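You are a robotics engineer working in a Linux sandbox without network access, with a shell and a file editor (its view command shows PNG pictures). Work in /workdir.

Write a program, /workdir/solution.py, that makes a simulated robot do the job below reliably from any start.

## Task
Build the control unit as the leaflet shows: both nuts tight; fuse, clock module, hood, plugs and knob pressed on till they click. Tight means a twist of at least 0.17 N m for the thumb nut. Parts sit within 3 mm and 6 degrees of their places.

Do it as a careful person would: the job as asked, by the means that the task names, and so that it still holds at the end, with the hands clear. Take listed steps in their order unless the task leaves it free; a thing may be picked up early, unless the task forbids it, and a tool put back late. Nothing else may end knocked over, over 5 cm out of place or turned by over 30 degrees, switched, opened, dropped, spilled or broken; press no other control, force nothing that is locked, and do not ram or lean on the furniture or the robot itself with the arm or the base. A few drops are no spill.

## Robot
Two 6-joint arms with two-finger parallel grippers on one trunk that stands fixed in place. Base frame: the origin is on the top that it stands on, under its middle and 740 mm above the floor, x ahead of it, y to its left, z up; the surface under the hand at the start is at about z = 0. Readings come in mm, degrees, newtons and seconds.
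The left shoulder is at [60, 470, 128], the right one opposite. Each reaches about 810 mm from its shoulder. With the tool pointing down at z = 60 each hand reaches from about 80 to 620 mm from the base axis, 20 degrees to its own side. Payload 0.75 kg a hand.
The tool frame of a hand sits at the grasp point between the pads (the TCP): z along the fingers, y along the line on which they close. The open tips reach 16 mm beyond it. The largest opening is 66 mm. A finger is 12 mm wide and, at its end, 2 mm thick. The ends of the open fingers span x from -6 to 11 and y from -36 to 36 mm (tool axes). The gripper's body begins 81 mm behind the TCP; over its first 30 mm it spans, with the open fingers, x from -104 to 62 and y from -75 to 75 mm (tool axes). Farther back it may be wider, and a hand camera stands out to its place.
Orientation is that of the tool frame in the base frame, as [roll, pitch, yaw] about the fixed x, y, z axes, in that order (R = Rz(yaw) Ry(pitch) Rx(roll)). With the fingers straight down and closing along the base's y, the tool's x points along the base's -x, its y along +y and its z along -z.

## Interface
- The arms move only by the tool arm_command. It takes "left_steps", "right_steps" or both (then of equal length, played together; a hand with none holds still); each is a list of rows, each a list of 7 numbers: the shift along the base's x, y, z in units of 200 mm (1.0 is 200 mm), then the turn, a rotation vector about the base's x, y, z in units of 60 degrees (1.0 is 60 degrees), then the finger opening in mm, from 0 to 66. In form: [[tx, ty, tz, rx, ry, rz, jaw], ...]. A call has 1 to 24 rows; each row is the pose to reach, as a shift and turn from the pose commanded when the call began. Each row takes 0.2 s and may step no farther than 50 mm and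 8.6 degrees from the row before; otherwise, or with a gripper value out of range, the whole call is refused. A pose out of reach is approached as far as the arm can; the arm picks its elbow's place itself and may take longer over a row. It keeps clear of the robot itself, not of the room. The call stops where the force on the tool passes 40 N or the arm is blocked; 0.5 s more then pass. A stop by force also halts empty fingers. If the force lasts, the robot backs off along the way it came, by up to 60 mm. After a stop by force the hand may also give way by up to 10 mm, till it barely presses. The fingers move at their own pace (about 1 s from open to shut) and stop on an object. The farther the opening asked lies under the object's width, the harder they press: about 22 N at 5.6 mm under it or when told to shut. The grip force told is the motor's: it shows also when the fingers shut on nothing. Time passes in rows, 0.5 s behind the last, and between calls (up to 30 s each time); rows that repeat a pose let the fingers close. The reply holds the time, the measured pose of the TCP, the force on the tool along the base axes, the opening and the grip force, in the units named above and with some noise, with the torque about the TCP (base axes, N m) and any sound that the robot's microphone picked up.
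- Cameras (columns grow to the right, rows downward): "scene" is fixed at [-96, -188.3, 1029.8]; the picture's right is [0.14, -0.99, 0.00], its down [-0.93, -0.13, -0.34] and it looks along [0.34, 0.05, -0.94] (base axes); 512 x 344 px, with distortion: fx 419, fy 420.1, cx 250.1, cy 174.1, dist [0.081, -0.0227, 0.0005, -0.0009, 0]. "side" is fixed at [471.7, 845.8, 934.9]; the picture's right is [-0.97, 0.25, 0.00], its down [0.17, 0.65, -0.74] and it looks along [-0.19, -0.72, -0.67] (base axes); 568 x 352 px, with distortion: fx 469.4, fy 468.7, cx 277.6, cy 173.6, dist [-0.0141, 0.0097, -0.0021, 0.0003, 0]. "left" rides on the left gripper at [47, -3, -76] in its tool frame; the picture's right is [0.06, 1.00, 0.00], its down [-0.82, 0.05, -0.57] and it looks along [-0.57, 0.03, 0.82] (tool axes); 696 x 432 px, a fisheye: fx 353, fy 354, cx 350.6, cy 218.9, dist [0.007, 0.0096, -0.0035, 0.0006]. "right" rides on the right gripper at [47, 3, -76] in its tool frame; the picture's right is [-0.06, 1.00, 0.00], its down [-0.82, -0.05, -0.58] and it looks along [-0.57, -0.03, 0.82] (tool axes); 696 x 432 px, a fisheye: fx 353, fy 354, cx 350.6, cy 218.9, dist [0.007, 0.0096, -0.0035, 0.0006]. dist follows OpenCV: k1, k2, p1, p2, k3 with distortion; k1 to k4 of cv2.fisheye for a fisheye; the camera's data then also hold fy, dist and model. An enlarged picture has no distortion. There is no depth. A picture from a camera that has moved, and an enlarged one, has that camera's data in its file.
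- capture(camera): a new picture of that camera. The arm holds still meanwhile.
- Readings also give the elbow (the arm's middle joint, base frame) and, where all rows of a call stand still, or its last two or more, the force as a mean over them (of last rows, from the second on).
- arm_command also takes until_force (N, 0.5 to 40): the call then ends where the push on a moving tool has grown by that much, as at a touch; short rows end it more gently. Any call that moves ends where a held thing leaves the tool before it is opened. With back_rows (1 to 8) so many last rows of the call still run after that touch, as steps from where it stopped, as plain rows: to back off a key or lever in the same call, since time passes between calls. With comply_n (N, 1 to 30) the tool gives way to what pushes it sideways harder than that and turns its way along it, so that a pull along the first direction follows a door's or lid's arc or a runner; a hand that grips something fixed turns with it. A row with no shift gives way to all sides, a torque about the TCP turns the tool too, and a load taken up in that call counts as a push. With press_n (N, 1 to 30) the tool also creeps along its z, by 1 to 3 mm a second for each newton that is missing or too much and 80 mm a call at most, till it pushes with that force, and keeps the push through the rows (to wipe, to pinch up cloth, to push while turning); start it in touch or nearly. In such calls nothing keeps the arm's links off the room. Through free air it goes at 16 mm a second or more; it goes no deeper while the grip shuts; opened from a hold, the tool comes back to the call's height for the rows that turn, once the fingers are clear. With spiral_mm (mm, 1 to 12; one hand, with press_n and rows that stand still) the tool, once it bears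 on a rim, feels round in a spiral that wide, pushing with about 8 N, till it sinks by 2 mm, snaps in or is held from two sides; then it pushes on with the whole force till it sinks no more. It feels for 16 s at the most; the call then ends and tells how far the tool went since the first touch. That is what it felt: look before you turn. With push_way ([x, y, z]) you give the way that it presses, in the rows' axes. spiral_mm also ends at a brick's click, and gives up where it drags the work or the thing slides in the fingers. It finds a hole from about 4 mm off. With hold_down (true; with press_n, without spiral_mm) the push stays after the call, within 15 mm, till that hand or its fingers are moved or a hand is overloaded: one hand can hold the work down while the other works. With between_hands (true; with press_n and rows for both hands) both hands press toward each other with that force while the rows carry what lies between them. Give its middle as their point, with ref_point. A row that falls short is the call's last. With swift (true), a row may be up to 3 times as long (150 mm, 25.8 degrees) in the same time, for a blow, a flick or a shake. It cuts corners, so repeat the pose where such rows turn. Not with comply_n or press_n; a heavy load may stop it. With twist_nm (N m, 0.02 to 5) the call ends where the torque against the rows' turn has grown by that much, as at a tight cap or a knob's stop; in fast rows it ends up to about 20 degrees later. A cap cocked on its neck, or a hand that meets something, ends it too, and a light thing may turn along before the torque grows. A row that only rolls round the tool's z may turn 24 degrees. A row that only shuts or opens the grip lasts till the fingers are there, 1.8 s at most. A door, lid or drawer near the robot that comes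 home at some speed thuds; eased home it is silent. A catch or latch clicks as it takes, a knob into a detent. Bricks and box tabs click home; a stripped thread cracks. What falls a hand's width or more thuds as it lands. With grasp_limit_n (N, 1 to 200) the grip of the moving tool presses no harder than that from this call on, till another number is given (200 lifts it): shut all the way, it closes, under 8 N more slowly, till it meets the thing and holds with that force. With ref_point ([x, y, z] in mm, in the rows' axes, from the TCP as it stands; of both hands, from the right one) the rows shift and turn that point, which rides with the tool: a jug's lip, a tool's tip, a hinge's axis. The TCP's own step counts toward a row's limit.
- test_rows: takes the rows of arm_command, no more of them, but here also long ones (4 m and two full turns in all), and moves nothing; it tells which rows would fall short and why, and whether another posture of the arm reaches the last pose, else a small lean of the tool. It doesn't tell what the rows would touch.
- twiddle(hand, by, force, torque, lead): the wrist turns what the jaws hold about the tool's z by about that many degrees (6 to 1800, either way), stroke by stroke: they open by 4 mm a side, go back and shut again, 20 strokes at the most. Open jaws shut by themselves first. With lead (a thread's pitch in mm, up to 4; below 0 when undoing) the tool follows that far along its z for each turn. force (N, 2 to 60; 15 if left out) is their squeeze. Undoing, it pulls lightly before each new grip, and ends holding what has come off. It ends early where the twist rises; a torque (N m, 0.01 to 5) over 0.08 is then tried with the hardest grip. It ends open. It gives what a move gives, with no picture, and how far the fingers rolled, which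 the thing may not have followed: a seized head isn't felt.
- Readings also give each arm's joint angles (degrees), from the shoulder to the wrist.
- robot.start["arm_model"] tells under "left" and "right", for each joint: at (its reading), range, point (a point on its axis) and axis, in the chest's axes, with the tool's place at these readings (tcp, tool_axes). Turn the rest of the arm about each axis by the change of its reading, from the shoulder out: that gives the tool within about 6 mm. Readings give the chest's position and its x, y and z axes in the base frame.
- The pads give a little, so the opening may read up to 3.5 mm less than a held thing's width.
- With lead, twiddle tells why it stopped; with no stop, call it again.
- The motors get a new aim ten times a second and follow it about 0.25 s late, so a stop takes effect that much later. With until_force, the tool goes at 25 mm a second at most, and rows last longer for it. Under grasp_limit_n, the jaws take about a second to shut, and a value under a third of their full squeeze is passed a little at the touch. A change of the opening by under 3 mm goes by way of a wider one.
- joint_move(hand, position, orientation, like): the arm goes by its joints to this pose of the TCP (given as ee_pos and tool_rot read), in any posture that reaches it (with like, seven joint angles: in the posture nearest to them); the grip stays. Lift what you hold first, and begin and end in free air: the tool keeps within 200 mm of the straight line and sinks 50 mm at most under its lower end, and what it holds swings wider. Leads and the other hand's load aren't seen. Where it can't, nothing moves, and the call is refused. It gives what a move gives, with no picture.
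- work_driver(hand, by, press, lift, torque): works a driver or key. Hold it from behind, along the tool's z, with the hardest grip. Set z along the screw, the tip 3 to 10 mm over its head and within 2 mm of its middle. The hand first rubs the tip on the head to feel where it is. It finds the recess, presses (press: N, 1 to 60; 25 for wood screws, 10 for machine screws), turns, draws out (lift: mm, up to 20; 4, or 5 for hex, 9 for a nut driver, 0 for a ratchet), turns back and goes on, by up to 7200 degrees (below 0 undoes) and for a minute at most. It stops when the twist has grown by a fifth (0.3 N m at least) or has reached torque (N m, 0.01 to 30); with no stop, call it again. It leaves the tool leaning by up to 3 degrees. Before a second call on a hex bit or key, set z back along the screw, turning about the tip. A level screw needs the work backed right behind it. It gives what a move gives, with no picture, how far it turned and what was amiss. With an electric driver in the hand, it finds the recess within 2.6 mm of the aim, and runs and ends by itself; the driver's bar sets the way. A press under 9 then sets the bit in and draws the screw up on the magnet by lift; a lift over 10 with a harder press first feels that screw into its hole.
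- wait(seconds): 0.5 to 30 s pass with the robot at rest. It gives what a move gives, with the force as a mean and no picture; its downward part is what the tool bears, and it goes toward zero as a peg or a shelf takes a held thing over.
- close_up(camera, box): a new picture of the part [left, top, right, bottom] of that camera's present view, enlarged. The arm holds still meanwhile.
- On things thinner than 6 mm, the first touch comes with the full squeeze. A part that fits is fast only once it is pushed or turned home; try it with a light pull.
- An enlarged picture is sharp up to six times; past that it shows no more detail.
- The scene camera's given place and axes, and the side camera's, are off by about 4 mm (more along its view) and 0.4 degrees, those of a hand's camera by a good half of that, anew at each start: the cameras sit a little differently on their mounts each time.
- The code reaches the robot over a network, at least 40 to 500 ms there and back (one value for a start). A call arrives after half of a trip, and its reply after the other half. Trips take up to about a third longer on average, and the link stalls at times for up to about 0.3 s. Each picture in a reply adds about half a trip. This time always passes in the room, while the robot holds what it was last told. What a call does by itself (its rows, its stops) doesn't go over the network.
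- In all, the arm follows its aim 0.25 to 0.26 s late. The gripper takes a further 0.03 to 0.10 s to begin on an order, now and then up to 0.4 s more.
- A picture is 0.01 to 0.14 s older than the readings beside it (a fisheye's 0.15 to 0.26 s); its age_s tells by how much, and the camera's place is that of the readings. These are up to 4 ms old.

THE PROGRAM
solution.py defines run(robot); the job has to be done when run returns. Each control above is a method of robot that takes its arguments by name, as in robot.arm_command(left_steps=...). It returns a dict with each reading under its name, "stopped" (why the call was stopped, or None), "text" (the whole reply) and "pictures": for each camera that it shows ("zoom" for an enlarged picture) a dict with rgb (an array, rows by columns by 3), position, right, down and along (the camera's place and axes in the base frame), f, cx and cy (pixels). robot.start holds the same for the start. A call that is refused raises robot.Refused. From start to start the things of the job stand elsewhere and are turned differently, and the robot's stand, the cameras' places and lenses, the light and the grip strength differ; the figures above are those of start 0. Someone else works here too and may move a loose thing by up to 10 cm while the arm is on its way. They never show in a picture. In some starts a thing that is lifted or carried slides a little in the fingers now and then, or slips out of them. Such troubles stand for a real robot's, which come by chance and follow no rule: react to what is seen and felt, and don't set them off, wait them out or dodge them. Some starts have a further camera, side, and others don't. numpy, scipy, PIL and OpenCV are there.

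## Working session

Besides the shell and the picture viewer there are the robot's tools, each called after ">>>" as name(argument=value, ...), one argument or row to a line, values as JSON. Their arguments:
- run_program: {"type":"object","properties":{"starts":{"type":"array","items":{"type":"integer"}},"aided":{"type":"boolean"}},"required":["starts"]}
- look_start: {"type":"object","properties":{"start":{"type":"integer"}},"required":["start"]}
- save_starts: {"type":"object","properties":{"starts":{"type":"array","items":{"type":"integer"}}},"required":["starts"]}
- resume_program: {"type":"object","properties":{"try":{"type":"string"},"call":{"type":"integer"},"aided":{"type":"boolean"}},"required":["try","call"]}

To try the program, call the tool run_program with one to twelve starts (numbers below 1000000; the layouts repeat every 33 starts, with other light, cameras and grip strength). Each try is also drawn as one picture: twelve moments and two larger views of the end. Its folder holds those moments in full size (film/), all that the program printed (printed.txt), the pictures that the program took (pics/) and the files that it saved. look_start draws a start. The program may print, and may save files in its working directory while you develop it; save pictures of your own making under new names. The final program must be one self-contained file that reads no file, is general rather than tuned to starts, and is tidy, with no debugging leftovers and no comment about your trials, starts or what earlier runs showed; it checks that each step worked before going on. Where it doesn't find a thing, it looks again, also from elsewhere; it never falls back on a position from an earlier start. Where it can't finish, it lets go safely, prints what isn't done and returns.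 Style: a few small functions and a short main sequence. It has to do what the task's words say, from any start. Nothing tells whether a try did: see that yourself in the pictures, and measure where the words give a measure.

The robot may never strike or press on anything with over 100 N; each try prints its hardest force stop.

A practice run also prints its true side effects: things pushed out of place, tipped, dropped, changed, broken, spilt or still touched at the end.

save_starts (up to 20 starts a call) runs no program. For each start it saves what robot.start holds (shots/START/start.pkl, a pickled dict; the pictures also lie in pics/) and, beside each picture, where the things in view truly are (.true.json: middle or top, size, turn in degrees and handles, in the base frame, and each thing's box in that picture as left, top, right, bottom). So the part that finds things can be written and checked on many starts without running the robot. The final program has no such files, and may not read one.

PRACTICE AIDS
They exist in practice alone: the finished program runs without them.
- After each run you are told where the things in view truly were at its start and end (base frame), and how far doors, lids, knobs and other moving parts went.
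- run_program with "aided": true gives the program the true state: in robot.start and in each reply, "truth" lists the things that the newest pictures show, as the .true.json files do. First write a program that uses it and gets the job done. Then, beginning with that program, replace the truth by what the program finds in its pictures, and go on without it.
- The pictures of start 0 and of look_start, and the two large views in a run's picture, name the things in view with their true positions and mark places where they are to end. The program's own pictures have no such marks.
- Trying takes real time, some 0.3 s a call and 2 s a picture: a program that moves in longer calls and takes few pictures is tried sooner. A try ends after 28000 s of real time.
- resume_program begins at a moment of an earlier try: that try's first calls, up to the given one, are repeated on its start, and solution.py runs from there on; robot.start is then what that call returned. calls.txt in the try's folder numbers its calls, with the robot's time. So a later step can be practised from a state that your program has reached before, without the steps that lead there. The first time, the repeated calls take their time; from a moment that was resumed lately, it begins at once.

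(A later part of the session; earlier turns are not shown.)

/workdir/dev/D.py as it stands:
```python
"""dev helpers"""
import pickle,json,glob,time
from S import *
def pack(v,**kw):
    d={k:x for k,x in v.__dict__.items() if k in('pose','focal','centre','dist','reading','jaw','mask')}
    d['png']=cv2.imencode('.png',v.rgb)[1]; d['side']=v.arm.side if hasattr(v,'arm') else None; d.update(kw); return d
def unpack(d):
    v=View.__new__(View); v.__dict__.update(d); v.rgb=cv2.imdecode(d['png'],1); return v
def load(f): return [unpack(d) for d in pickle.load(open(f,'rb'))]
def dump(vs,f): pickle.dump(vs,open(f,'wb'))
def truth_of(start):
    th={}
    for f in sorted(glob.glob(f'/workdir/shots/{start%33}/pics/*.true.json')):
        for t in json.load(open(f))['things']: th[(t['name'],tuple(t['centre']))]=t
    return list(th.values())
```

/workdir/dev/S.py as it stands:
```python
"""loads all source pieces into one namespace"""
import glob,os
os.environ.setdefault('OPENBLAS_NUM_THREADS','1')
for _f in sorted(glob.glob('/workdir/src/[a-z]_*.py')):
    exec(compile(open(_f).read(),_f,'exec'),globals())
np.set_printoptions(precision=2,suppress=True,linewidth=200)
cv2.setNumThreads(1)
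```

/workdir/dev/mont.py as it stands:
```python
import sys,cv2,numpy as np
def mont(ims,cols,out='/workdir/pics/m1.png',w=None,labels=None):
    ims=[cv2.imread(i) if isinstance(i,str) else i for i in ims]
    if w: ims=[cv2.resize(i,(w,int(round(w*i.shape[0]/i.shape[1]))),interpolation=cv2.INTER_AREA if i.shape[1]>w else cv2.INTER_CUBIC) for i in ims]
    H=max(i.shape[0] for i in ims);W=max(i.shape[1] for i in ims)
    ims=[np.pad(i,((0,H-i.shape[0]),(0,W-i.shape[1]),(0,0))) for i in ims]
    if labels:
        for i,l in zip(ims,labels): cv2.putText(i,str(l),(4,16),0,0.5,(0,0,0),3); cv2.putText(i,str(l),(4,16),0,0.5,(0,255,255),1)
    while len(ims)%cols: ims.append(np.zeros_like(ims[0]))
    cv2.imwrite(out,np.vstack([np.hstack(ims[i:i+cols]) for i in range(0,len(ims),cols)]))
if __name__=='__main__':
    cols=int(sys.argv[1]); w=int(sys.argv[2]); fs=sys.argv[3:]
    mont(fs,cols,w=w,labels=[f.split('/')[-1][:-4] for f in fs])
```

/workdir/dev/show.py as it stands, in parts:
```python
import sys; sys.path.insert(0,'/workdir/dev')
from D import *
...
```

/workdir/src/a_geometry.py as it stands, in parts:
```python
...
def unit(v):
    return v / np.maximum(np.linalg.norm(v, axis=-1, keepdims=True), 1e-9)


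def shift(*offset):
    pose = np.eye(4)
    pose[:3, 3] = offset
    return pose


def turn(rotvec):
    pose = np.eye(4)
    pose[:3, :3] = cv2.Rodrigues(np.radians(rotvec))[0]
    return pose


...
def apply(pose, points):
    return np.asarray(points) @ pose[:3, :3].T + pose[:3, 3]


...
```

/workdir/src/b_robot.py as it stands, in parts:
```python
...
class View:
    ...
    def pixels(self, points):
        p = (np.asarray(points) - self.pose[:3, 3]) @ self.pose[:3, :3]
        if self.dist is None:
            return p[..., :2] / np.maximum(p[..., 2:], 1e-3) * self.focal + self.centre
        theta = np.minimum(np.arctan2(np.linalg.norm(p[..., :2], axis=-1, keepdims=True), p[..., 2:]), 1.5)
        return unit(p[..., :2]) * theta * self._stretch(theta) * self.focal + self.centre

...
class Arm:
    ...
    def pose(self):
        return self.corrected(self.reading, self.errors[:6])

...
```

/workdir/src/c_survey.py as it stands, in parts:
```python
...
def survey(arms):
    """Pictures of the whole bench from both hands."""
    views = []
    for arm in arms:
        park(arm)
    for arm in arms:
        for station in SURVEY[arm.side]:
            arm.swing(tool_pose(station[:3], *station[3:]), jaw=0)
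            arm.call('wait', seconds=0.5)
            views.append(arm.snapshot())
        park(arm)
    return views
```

View /workdir/pics/m1.png

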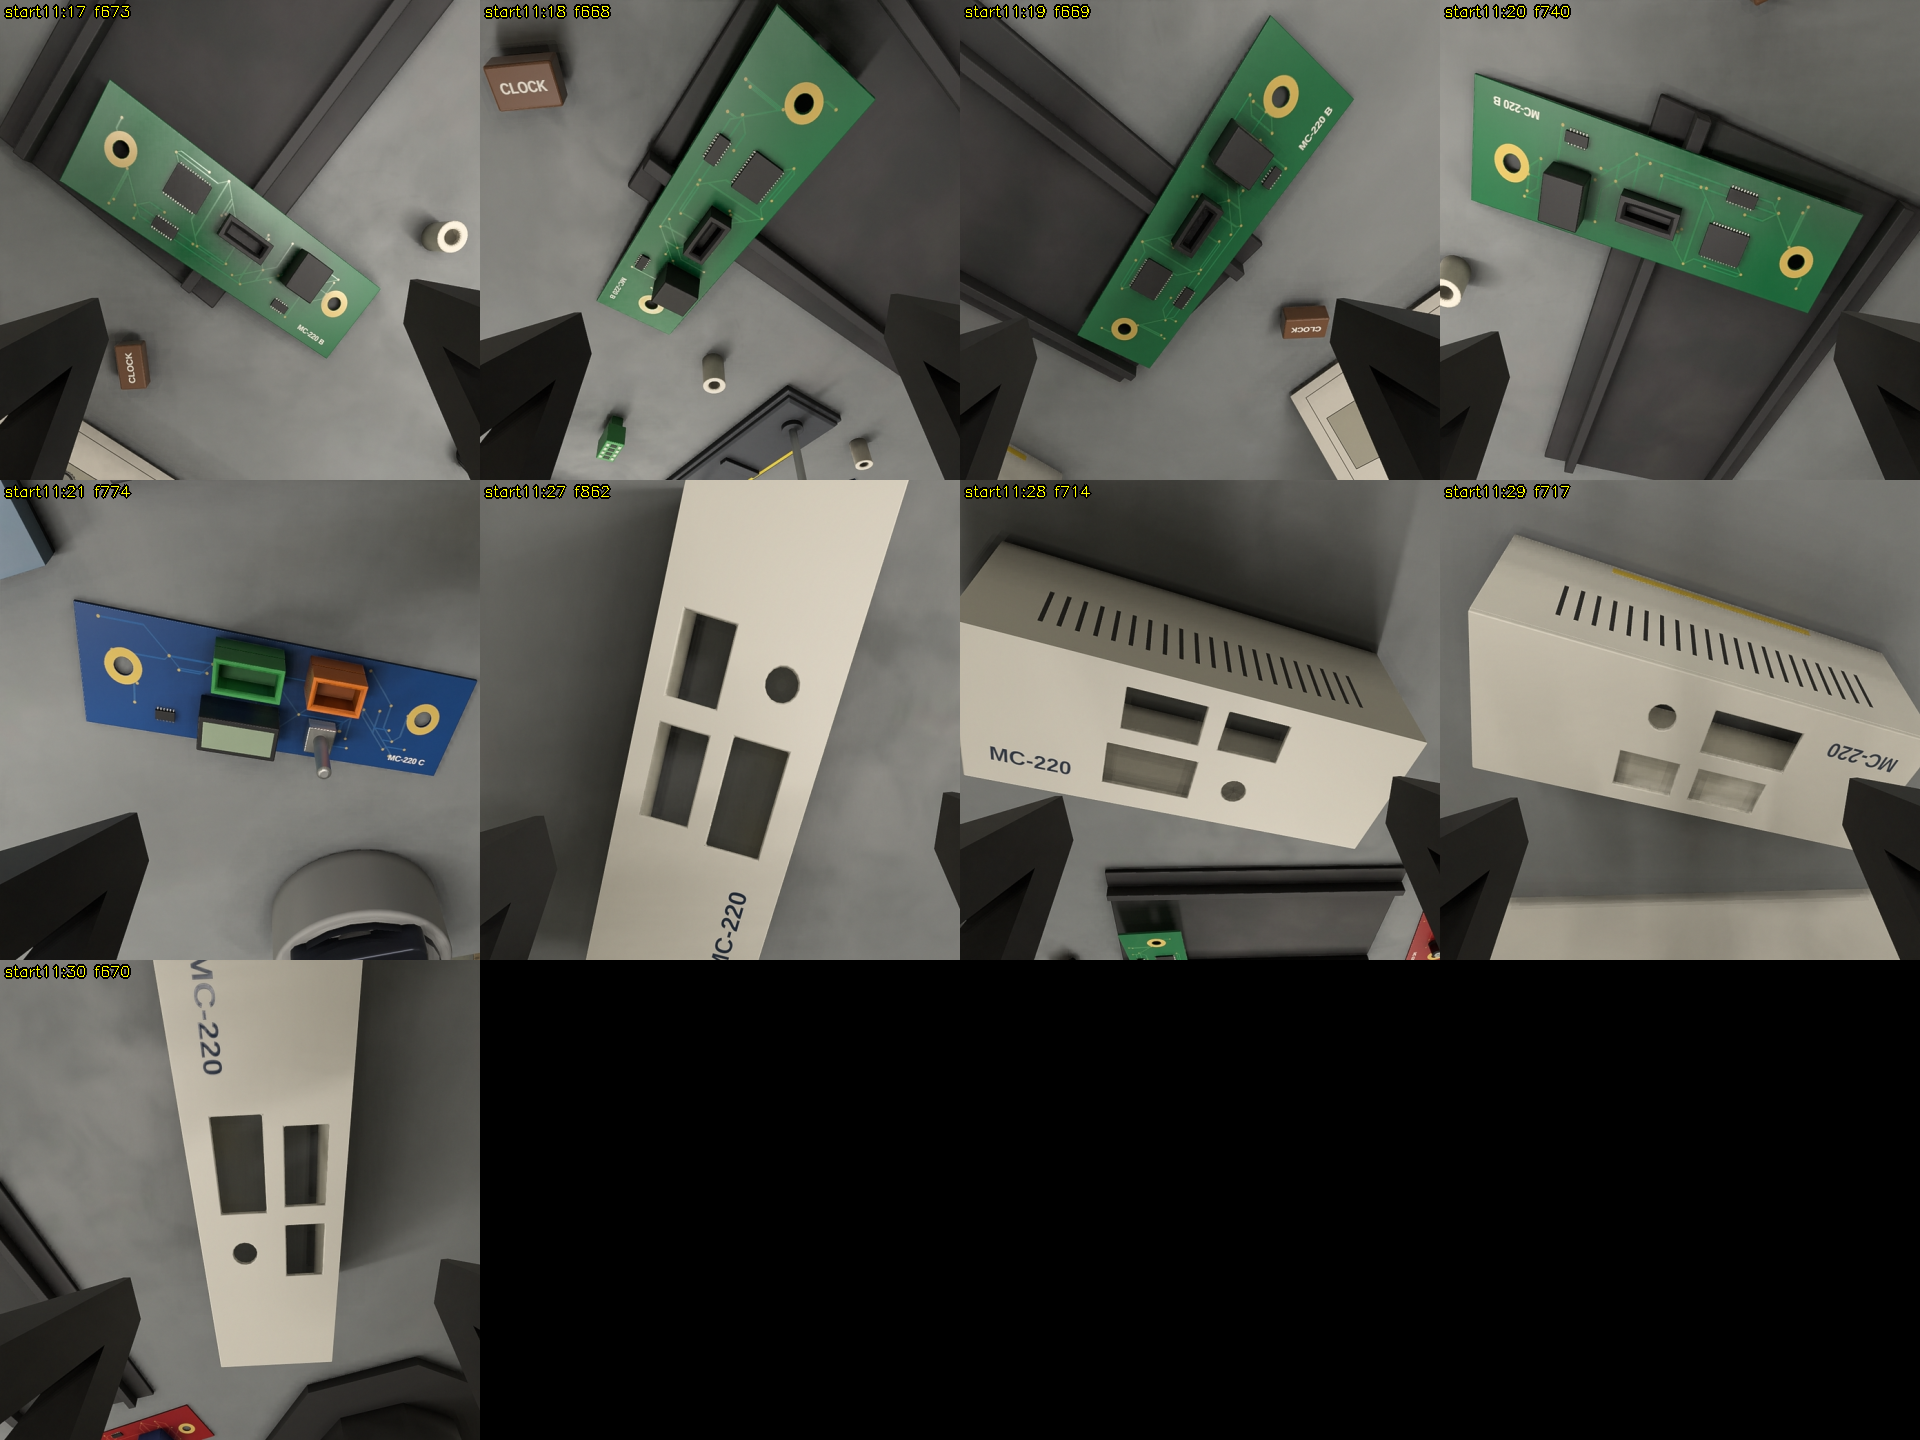

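```bash
cd /workdir; cat > dev/t_ortho.py <<'EOF'
import sys; sys.path[:0]=['/workdir/dev']
from D import *
from mont import mont
ims=[]
for r in ('005_start4','005_start5','005_start11','005_start17'):
    vs=load(f'/workdir/runs/{r}/survey.pkl'); t=time.time()
    G=np.stack(np.meshgrid(np.arange(600,0,-1.),np.arange(360,-600,-1.),[12],indexing='ij'),-1)[:,:,0]
    st=[];med=[]
    for v in vs:
        uv=v.pixels(G).astype(np.float32); im=cv2.remap(v.rgb,uv,None,cv2.INTER_LINEAR).astype(np.float32)
        ok=(cv2.remap(v.mask,uv,None,cv2.INTER_NEAREST)>0)&(unit(v.pose[:3,3]-G)[...,2]>0.62)
        m=np.median(im[ok],axis=0); med.append(m); im=im/m*110; im[~ok]=np.nan; st.append(im[::1,::1].astype(np.float16))
    st=np.sort(np.array(st),axis=0); n=(~np.isnan(st)).sum(0)
    o=(np.take_along_axis(st,(np.maximum(n-1,0)//2)[None],0)[0].astype(float)+np.take_along_axis(st,(n//2)[None].clip(0,17),0)[0])/2
    ims.append(np.nan_to_num(o).clip(0,255).astype(np.uint8)[...,::-1].copy()); print(r,np.array(med).astype(int).tolist(),time.time()-t)
mont(ims,2)
mont([v.rgb[...,::-1].copy() for v in vs[::3]]+[vs[0].mask[...,None].repeat(3,2)*255],4,out='/workdir/pics/m2.png',w=400)
EOF
python3 dev/t_ortho.py
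```

```text
005_start4 [[146, 156, 156], [138, 144, 143], [127, 132, 132], [130, 138, 138], [132, 138, 138], [131, 136, 135], [116, 120, 120], [142, 150, 151], [133, 140, 140], [96, 103, 103], [96, 104, 104], [100, 109, 109], [109, 118, 118], [118, 129, 130], [96, 104, 104], [92, 99, 100], [97, 106, 106], [95, 103, 101]] 7.018922567367554
005_start5 [[153, 158, 154], [146, 149, 145], [154, 153, 150], [135, 141, 139], [145, 145, 140], [150, 150, 144], [151, 148, 142], [151, 153, 148], [141, 141, 138], [117, 114, 108], [121, 116, 108], [111, 108, 101], [129, 124, 117], [149, 148, 141], [108, 104, 99], [105, 103, 98], [114, 110, 103], [136, 131, 123]] 4.858115196228027
005_start11 [[138, 149, 156], [146, 154, 160], [138, 143, 150], [132, 141, 147], [121, 128, 134], [112, 118, 121], [147, 154, 158], [145, 154, 161], [118, 126, 132], [131, 128, 123], [139, 138, 132], [145, 145, 139], [127, 127, 121], [154, 152, 146], [134, 128, 123], [123, 120, 116], [143, 141, 135], [127, 126, 119]] 4.248729944229126
005_start17 [[129, 134, 125], [137, 138, 128], [137, 136, 127], [128, 130, 121], [132, 134, 124], [123, 123, 113], [132, 132, 123], [145, 148, 139], [148, 149, 139], [112, 105, 96], [118, 111, 100], [121, 115, 104], [117, 110, 101], [139, 132, 121], [107, 100, 91], [96, 90, 84], [110, 103, 94], [122, 116, 105]] 4.228091716766357/workdir/dev/t_ortho.py:14: RuntimeWarning: invalid value encountered in add
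  o=(np.take_along_axis(st,(np.maximum(n-1,0)//2)[None],0)[0].astype(float)+np.take_along_axis(st,(n//2)[None].clip(0,17),0)[0])/2
```

View /workdir/pics/m1.png

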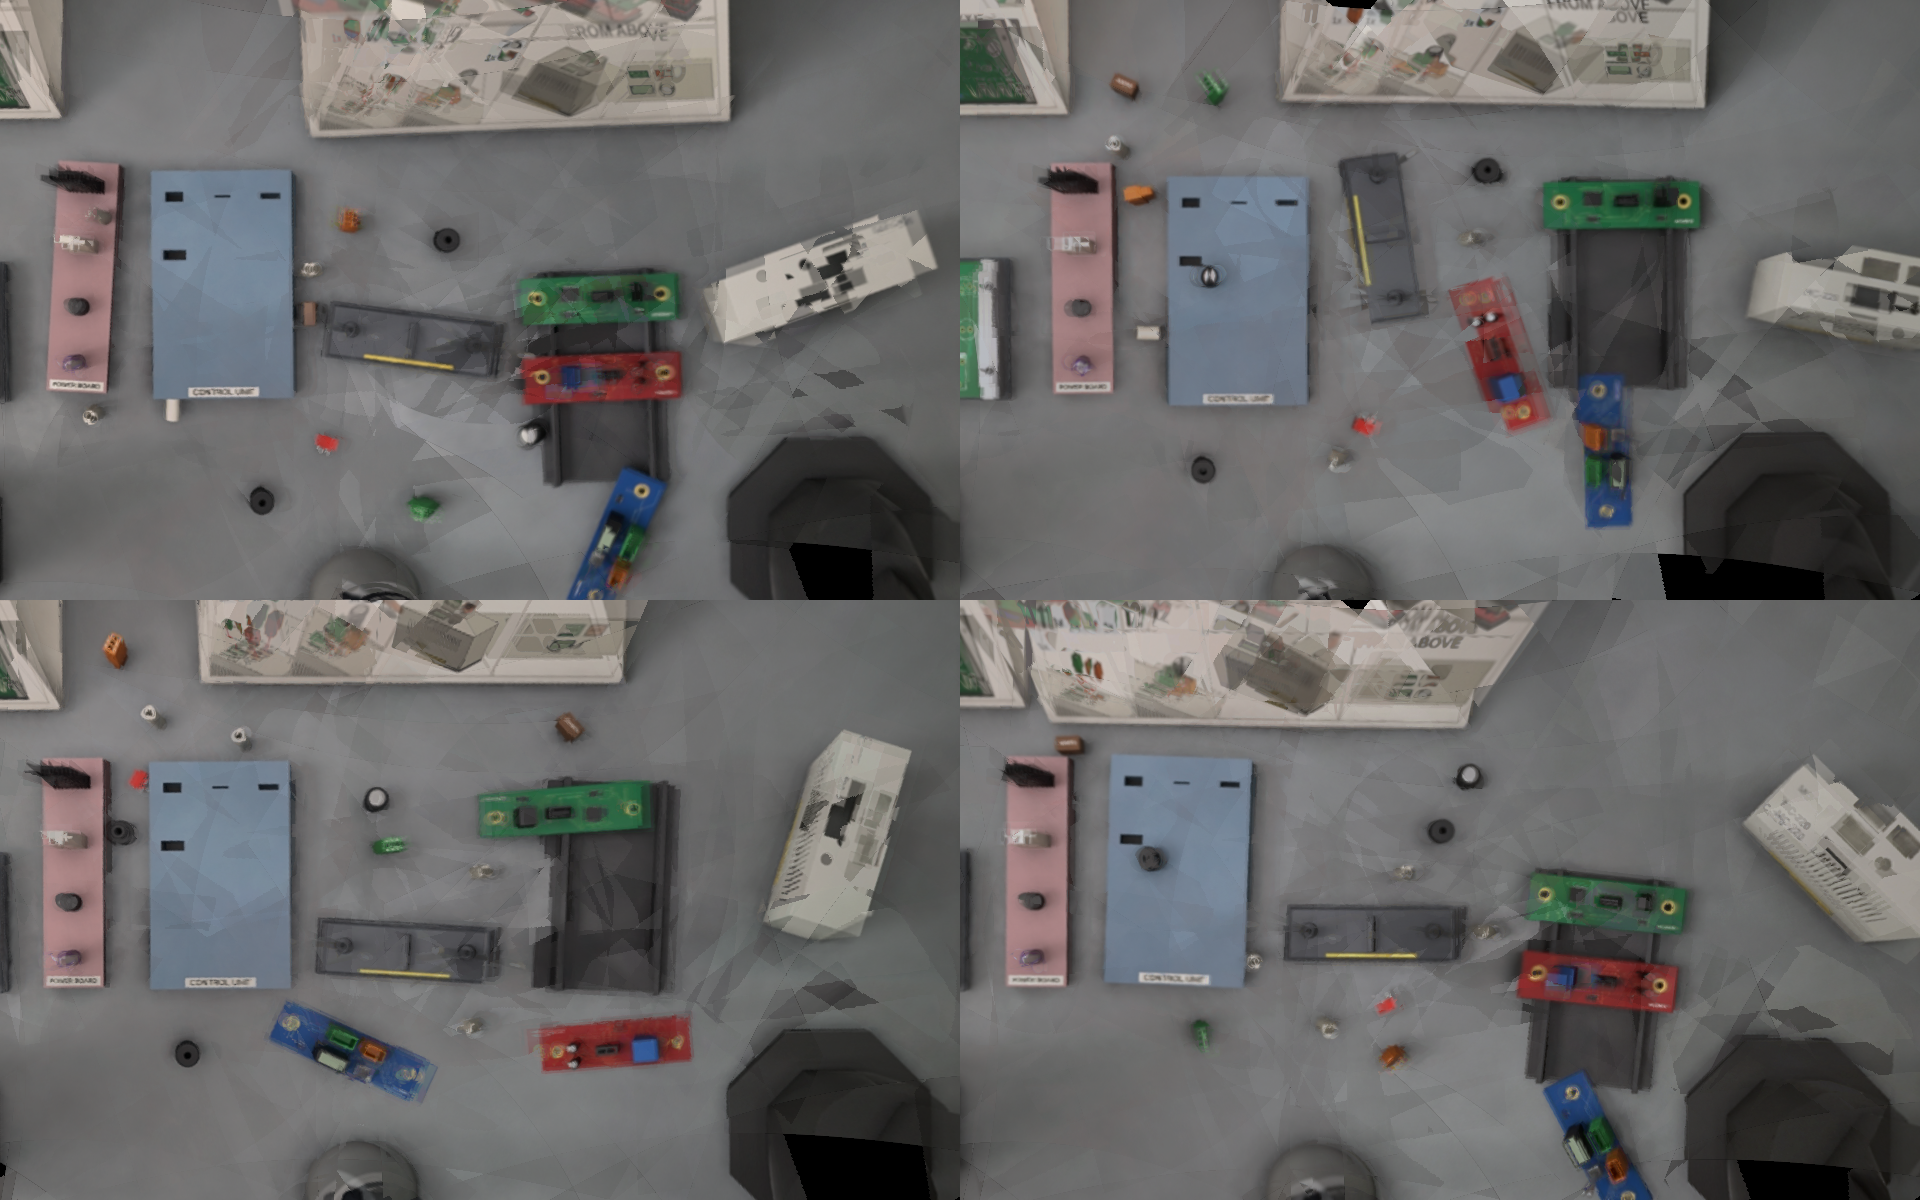

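View /workdir/pics/m2.png

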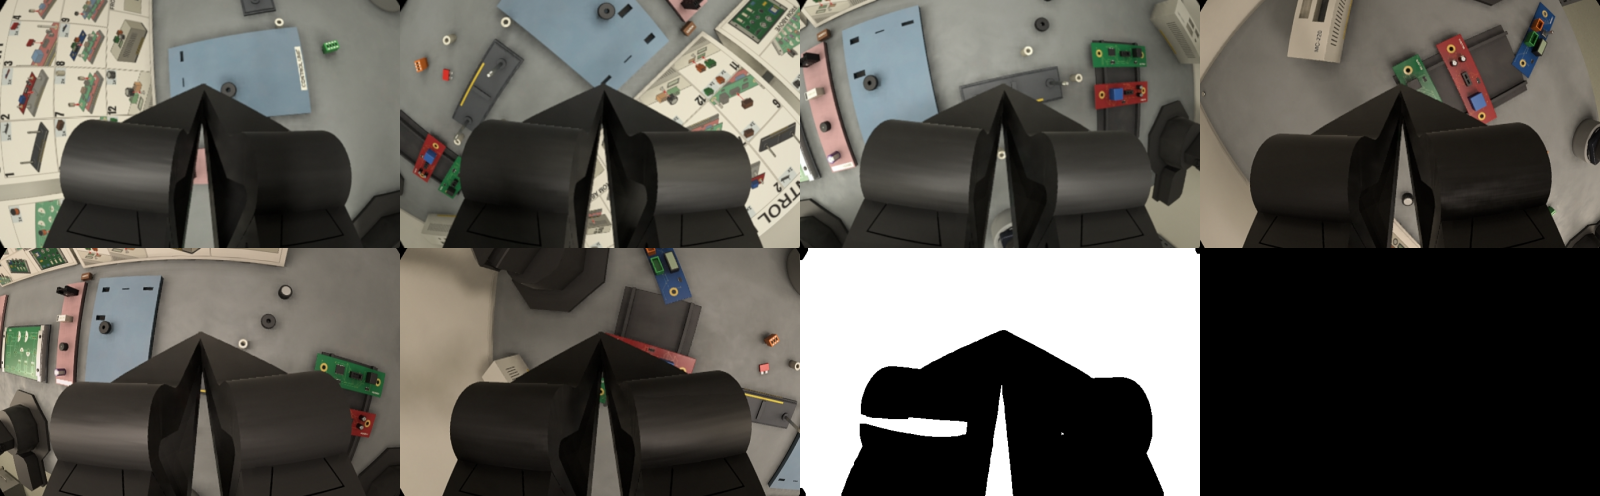

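```bash
cd /workdir; sed -i 's/station\[3:\]), jaw=0)/station[3:]), jaw=66)/' src/c_survey.py; cat > dev/t_meas.py <<'EOF'
import sys; sys.path[:0]=['/workdir/dev']
from D import *
from mont import mont
def ortho(run,name,z,S=6,W=90,H=32):
    vs=[v for v in load(f'/workdir/runs/{run}/parts.pkl') if name in v.name]; th=vs[0].truth
    T=shift(*th['centre'][:2],th['foot_top_z'][0])@turn(Z*th['yaw'])
    G=np.stack(np.meshgrid(np.arange(-W,W,1/S),np.arange(H,-H,-1/S),[z]),-1)[:,:,0]
    st=[cv2.remap(v.rgb,v.pixels(apply(T,G)).astype(np.float32),None,cv2.INTER_LINEAR).astype(float) for v in vs]
    im=(np.clip(np.median(st,0)/255*1.5,0,1)**0.8*255).astype(np.uint8)[...,::-1].copy()
    for x in range(-W,W+1,10):
        for y in range(-30,31,10): cv2.circle(im,((x+W)*S,(H-y)*S),1,(255,0,255),-1)
        cv2.putText(im,str(x),((x+W)*S-8,2*H*S-3),0,0.35,(0,255,255))
    return im
L=[('005_start17','base',8),('005_start17','base',12),('005_start17','supply',1.6),('005_start17','supply',10),('005_start17','logic',1.6),('005_start17','logic',10),('005_start17','hood',77),('005_start5','display',19)]
mont([ortho(*l,S=5) for l in L],2,labels=L)
EOF
python3 dev/t_meas.py
```

```text
(no output)
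```

View /workdir/pics/m1.png

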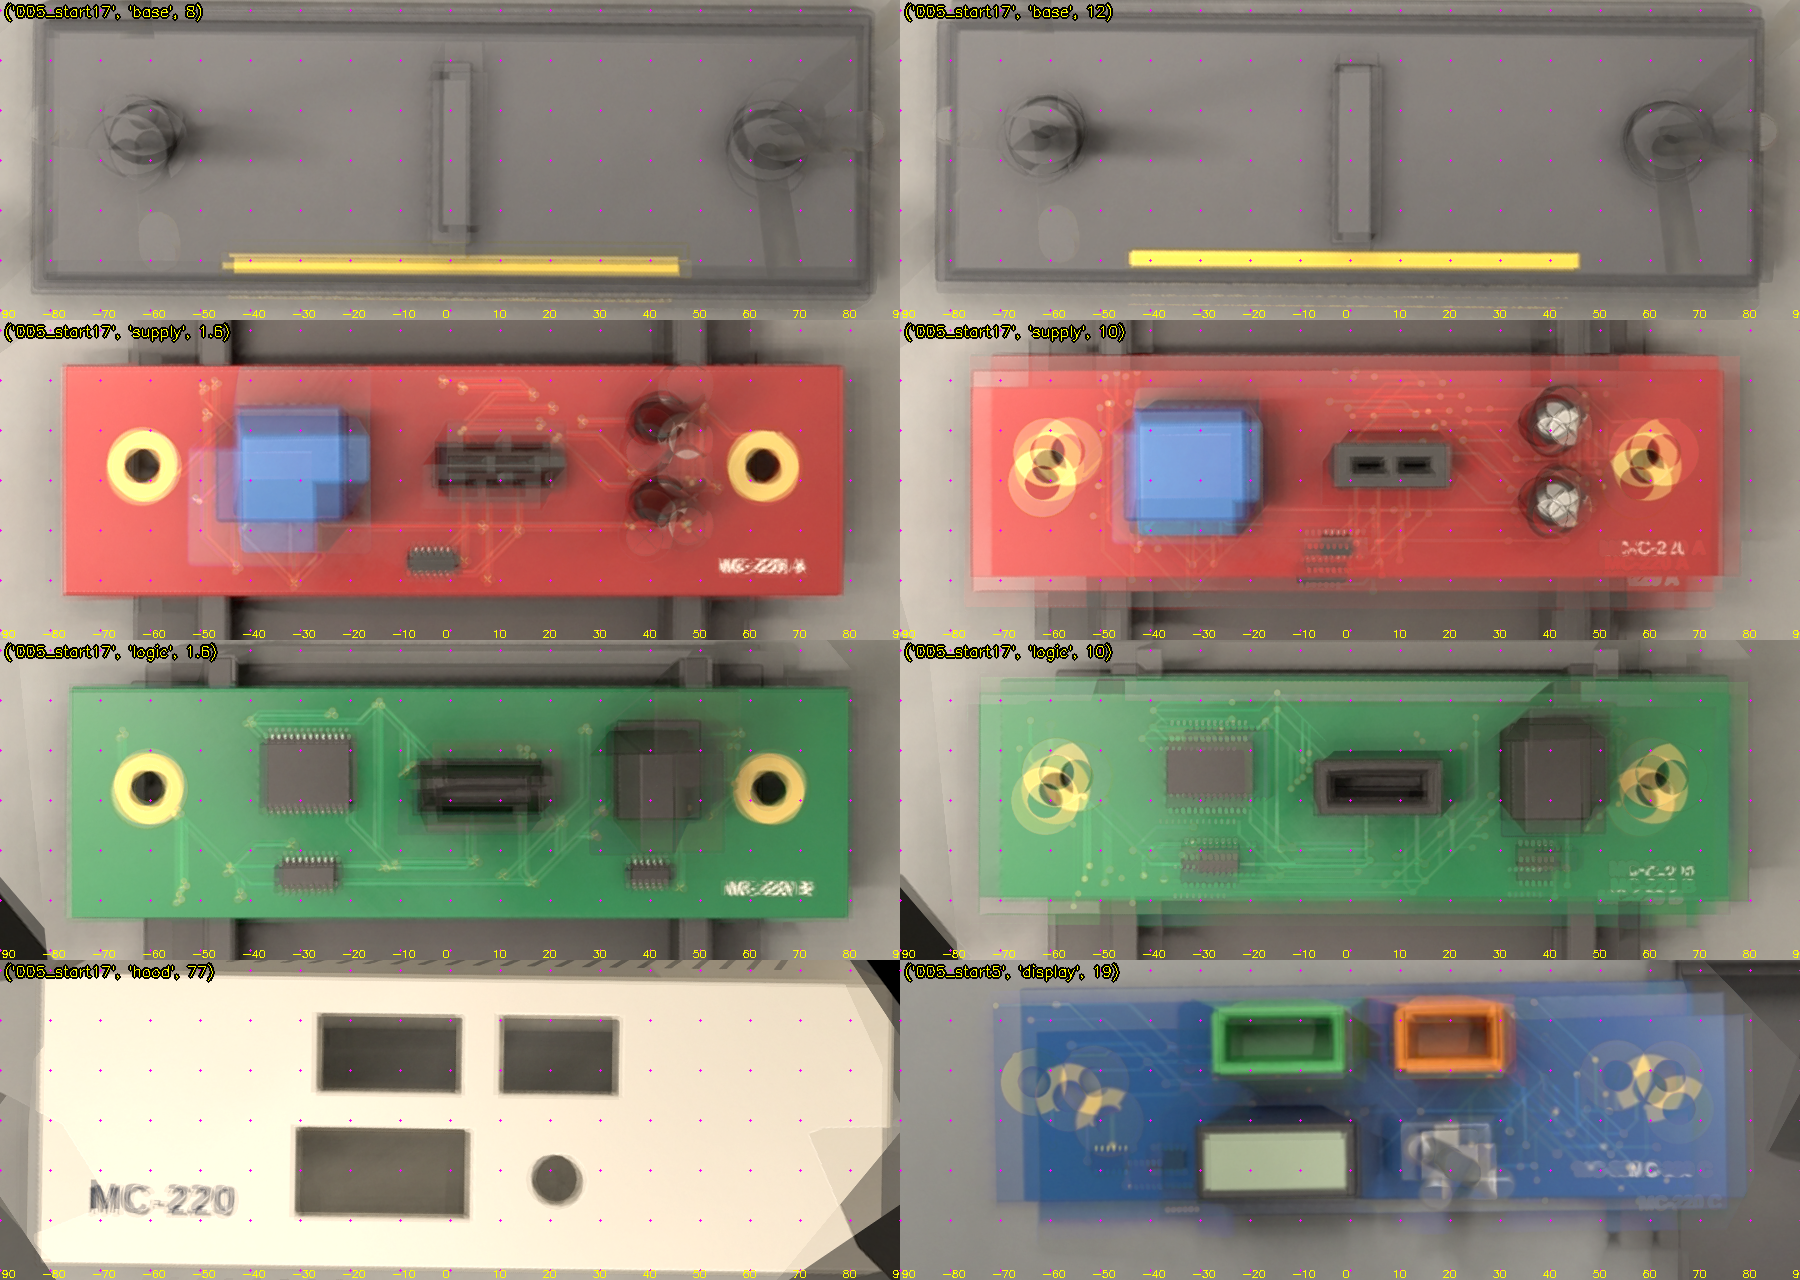

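```bash
cd /workdir; ls src dev runs; wc -l src/*
```

```text
dev:
D.py
S.py
__pycache__
ba.py
fit1.py
fit2.py
fit3.py
kin.py
mont.py
show.py
t_cal.py
t_meas.py
t_ortho.py
t_survey.py
xl.py

runs:
002_start8
003_start8
004_start1
004_start12
004_start3
004_start8
005_start11
005_start17
005_start4
005_start5
005_start7

src:
a_geometry.py
b_robot.py
c_survey.py
   91 src/a_geometry.py
  206 src/b_robot.py
   31 src/c_survey.py
  328 total
```

```bash
cd /workdir && ls -la . src dev runs && cat src/a_geometry.py
```

```text
.:
total 40
drwxr-xr-x  8 agent agent 4096 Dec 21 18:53 .
drwxr-xr-x 22 root  root  4096 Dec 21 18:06 ..
drwxr-xr-x  3 agent agent 4096 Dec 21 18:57 dev
drwxr-xr-x  2 agent agent 4096 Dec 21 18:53 pics
drwxr-xr-x 13 agent agent 4096 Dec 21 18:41 runs
drwxr-xr-x 22 agent agent 4096 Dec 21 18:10 shots
-rw-r--r--  1 agent agent 1758 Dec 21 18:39 solution.py
drwxr-xr-x  2 agent agent 4096 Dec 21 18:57 src
drwxr-xr-x  3 agent agent 4096 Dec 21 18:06 start0

dev:
total 72
drwxr-xr-x 3 agent agent 4096 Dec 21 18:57 .
drwxr-xr-x 8 agent agent 4096 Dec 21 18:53 ..
-rw-r--r-- 1 agent agent  744 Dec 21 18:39 D.py
-rw-r--r-- 1 agent agent  307 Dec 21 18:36 S.py
drwxr-xr-x 2 agent agent 4096 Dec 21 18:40 __pycache__
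-rw-r--r-- 1 agent agent 4280 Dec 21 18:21 ba.py
-rw-r--r-- 1 agent agent 1917 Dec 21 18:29 fit1.py
-rw-r--r-- 1 agent agent 1134 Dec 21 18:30 fit2.py
-rw-r--r-- 1 agent agent 1850 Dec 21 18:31 fit3.py
-rw-r--r-- 1 agent agent 1567 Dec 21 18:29 kin.py
-rw-r--r-- 1 agent agent  897 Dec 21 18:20 mont.py
-rw-r--r-- 1 agent agent  405 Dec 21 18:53 show.py
-rw-r--r-- 1 agent agent 2954 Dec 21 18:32 t_cal.py
-rw-r--r-- 1 agent agent 1031 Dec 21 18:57 t_meas.py
-rw-r--r-- 1 agent agent 1140 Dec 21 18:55 t_ortho.py
-rw-r--r-- 1 agent agent 2692 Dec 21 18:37 t_survey.py
-rw-r--r-- 1 agent agent 2832 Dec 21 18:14 xl.py

runs:
total 52
drwxr-xr-x 13 agent agent 4096 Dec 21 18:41 .
drwxr-xr-x  8 agent agent 4096 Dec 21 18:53 ..
drwxr-xr-x  4 agent agent 4096 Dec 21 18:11 002_start8
drwxr-xr-x  4 agent agent 4096 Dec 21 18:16 003_start8
drwxr-xr-x  4 agent agent 4096 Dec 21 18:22 004_start1
drwxr-xr-x  4 agent agent 4096 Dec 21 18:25 004_start12
drwxr-xr-x  4 agent agent 4096 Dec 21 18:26 004_start3
drwxr-xr-x  4 agent agent 4096 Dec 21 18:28 004_start8
drwxr-xr-x  4 agent agent 4096 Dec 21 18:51 005_start11
drwxr-xr-x  4 agent agent 4096 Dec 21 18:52 005_start17
drwxr-xr-x  4 agent agent 4096 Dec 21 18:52 005_start4
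drwxr-xr-x  4 agent agent 4096 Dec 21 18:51 005_start5
drwxr-xr-x  4 agent agent 4096 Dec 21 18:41 005_start7

src:
total 28
drwxr-xr-x 2 agent agent 4096 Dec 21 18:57 .
drwxr-xr-x 8 agent agent 4096 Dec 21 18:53 ..
-rw-r--r-- 1 agent agent 2833 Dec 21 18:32 a_geometry.py
-rw-r--r-- 1 agent agent 9562 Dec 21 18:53 b_robot.py
-rw-r--r-- 1 agent agent 1261 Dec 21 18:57 c_survey.py
"""Builds the control unit shown on the leaflet.

Lengths are in mm and angles in degrees. A pose is a 4 x 4 matrix in the base frame.
"""
import itertools
from dataclasses import dataclass, field

import cv2
import numpy as np
from scipy.spatial.transform import Rotation

# ---------------------------------------------------------------- geometry

X, Y, Z = np.eye(3)
DOWN = np.diag([-1.0, 1.0, -1.0, 1.0])


def unit(v):
    return v / np.maximum(np.linalg.norm(v, axis=-1, keepdims=True), 1e-9)


def shift(*offset):
    pose = np.eye(4)
    pose[:3, 3] = offset
    return pose


def turn(rotvec):
    pose = np.eye(4)
    pose[:3, :3] = cv2.Rodrigues(np.radians(rotvec))[0]
    return pose


def rotvec(pose):
    return Rotation.from_matrix(pose[:3, :3]).as_rotvec(degrees=True)


def inverse(pose):
    return np.linalg.inv(pose)


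def apply(pose, points):
    return np.asarray(points) @ pose[:3, :3].T + pose[:3, 3]


def nudged(pose, step):
    """The pose shifted by step[:3] and turned about its own origin by step[3:], in base axes."""
    moved = turn(step[3:]) @ pose
    moved[:3, 3] = pose[:3, 3] + step[:3]
    return moved


def gap(start, end):
    """The step that takes one pose to the other."""
    return np.r_[end[:3, 3] - start[:3, 3], rotvec(end[:3, :3] @ start[:3, :3].T)]


def raised(pose, height):
    return shift(0, 0, height) @ pose


def angle(a, b):
    return np.degrees(np.arccos(np.clip(unit(a) @ unit(b), -1, 1)))


def wrap(degrees):
    return (degrees + 180) % 360 - 180


# ---------------------------------------------------------------- kinematics

JOINT_RANGE = np.array([[-175, 175], [-104, 70], [2, 178], [-175, 175], [-105, 126], [-175, 175]])
UPPER_ARM, FOREARM, HAND = np.array([60.0, 0, 300]), 300.0, 199.7


def forward(shoulder, q):
    """The tool's pose at the joint angles q."""
    return (shift(*shoulder) @ turn(Z * q[0]) @ turn(Y * q[1]) @ shift(*UPPER_ARM) @ turn(Y * q[2])
            @ shift(0, 0, FOREARM) @ turn(Z * q[3]) @ turn(Y * q[4]) @ turn(Z * q[5]) @ shift(0, 0, HAND))


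def joints(shoulder, pose):
    """The joint angles (elbow up) that give the pose, or that come nearest to it."""
    wrist = pose[:3, 3] - HAND * pose[:3, 2] - shoulder
    upper, span = np.linalg.norm(UPPER_ARM), np.linalg.norm(wrist)
    bend = np.arccos(np.clip((span ** 2 - upper ** 2 - FOREARM ** 2) / (2 * upper * FOREARM), -1, 1))
    lean = np.arctan2(np.hypot(*wrist[:2]), wrist[2]) - np.arctan2(FOREARM * np.sin(bend), upper + FOREARM * np.cos(bend))
    crank = np.arctan2(UPPER_ARM[0], UPPER_ARM[2])
    q = np.degrees([np.arctan2(wrist[1], wrist[0]), lean - crank, bend + crank])
    r = (turn(Z * q[0]) @ turn(Y * (q[1] + q[2]))).T @ pose
    return np.r_[q, np.degrees([np.arctan2(r[1, 2], r[0, 2]), np.arccos(np.clip(r[2, 2], -1, 1)), np.arctan2(r[2, 1], -r[2, 0])])]
```

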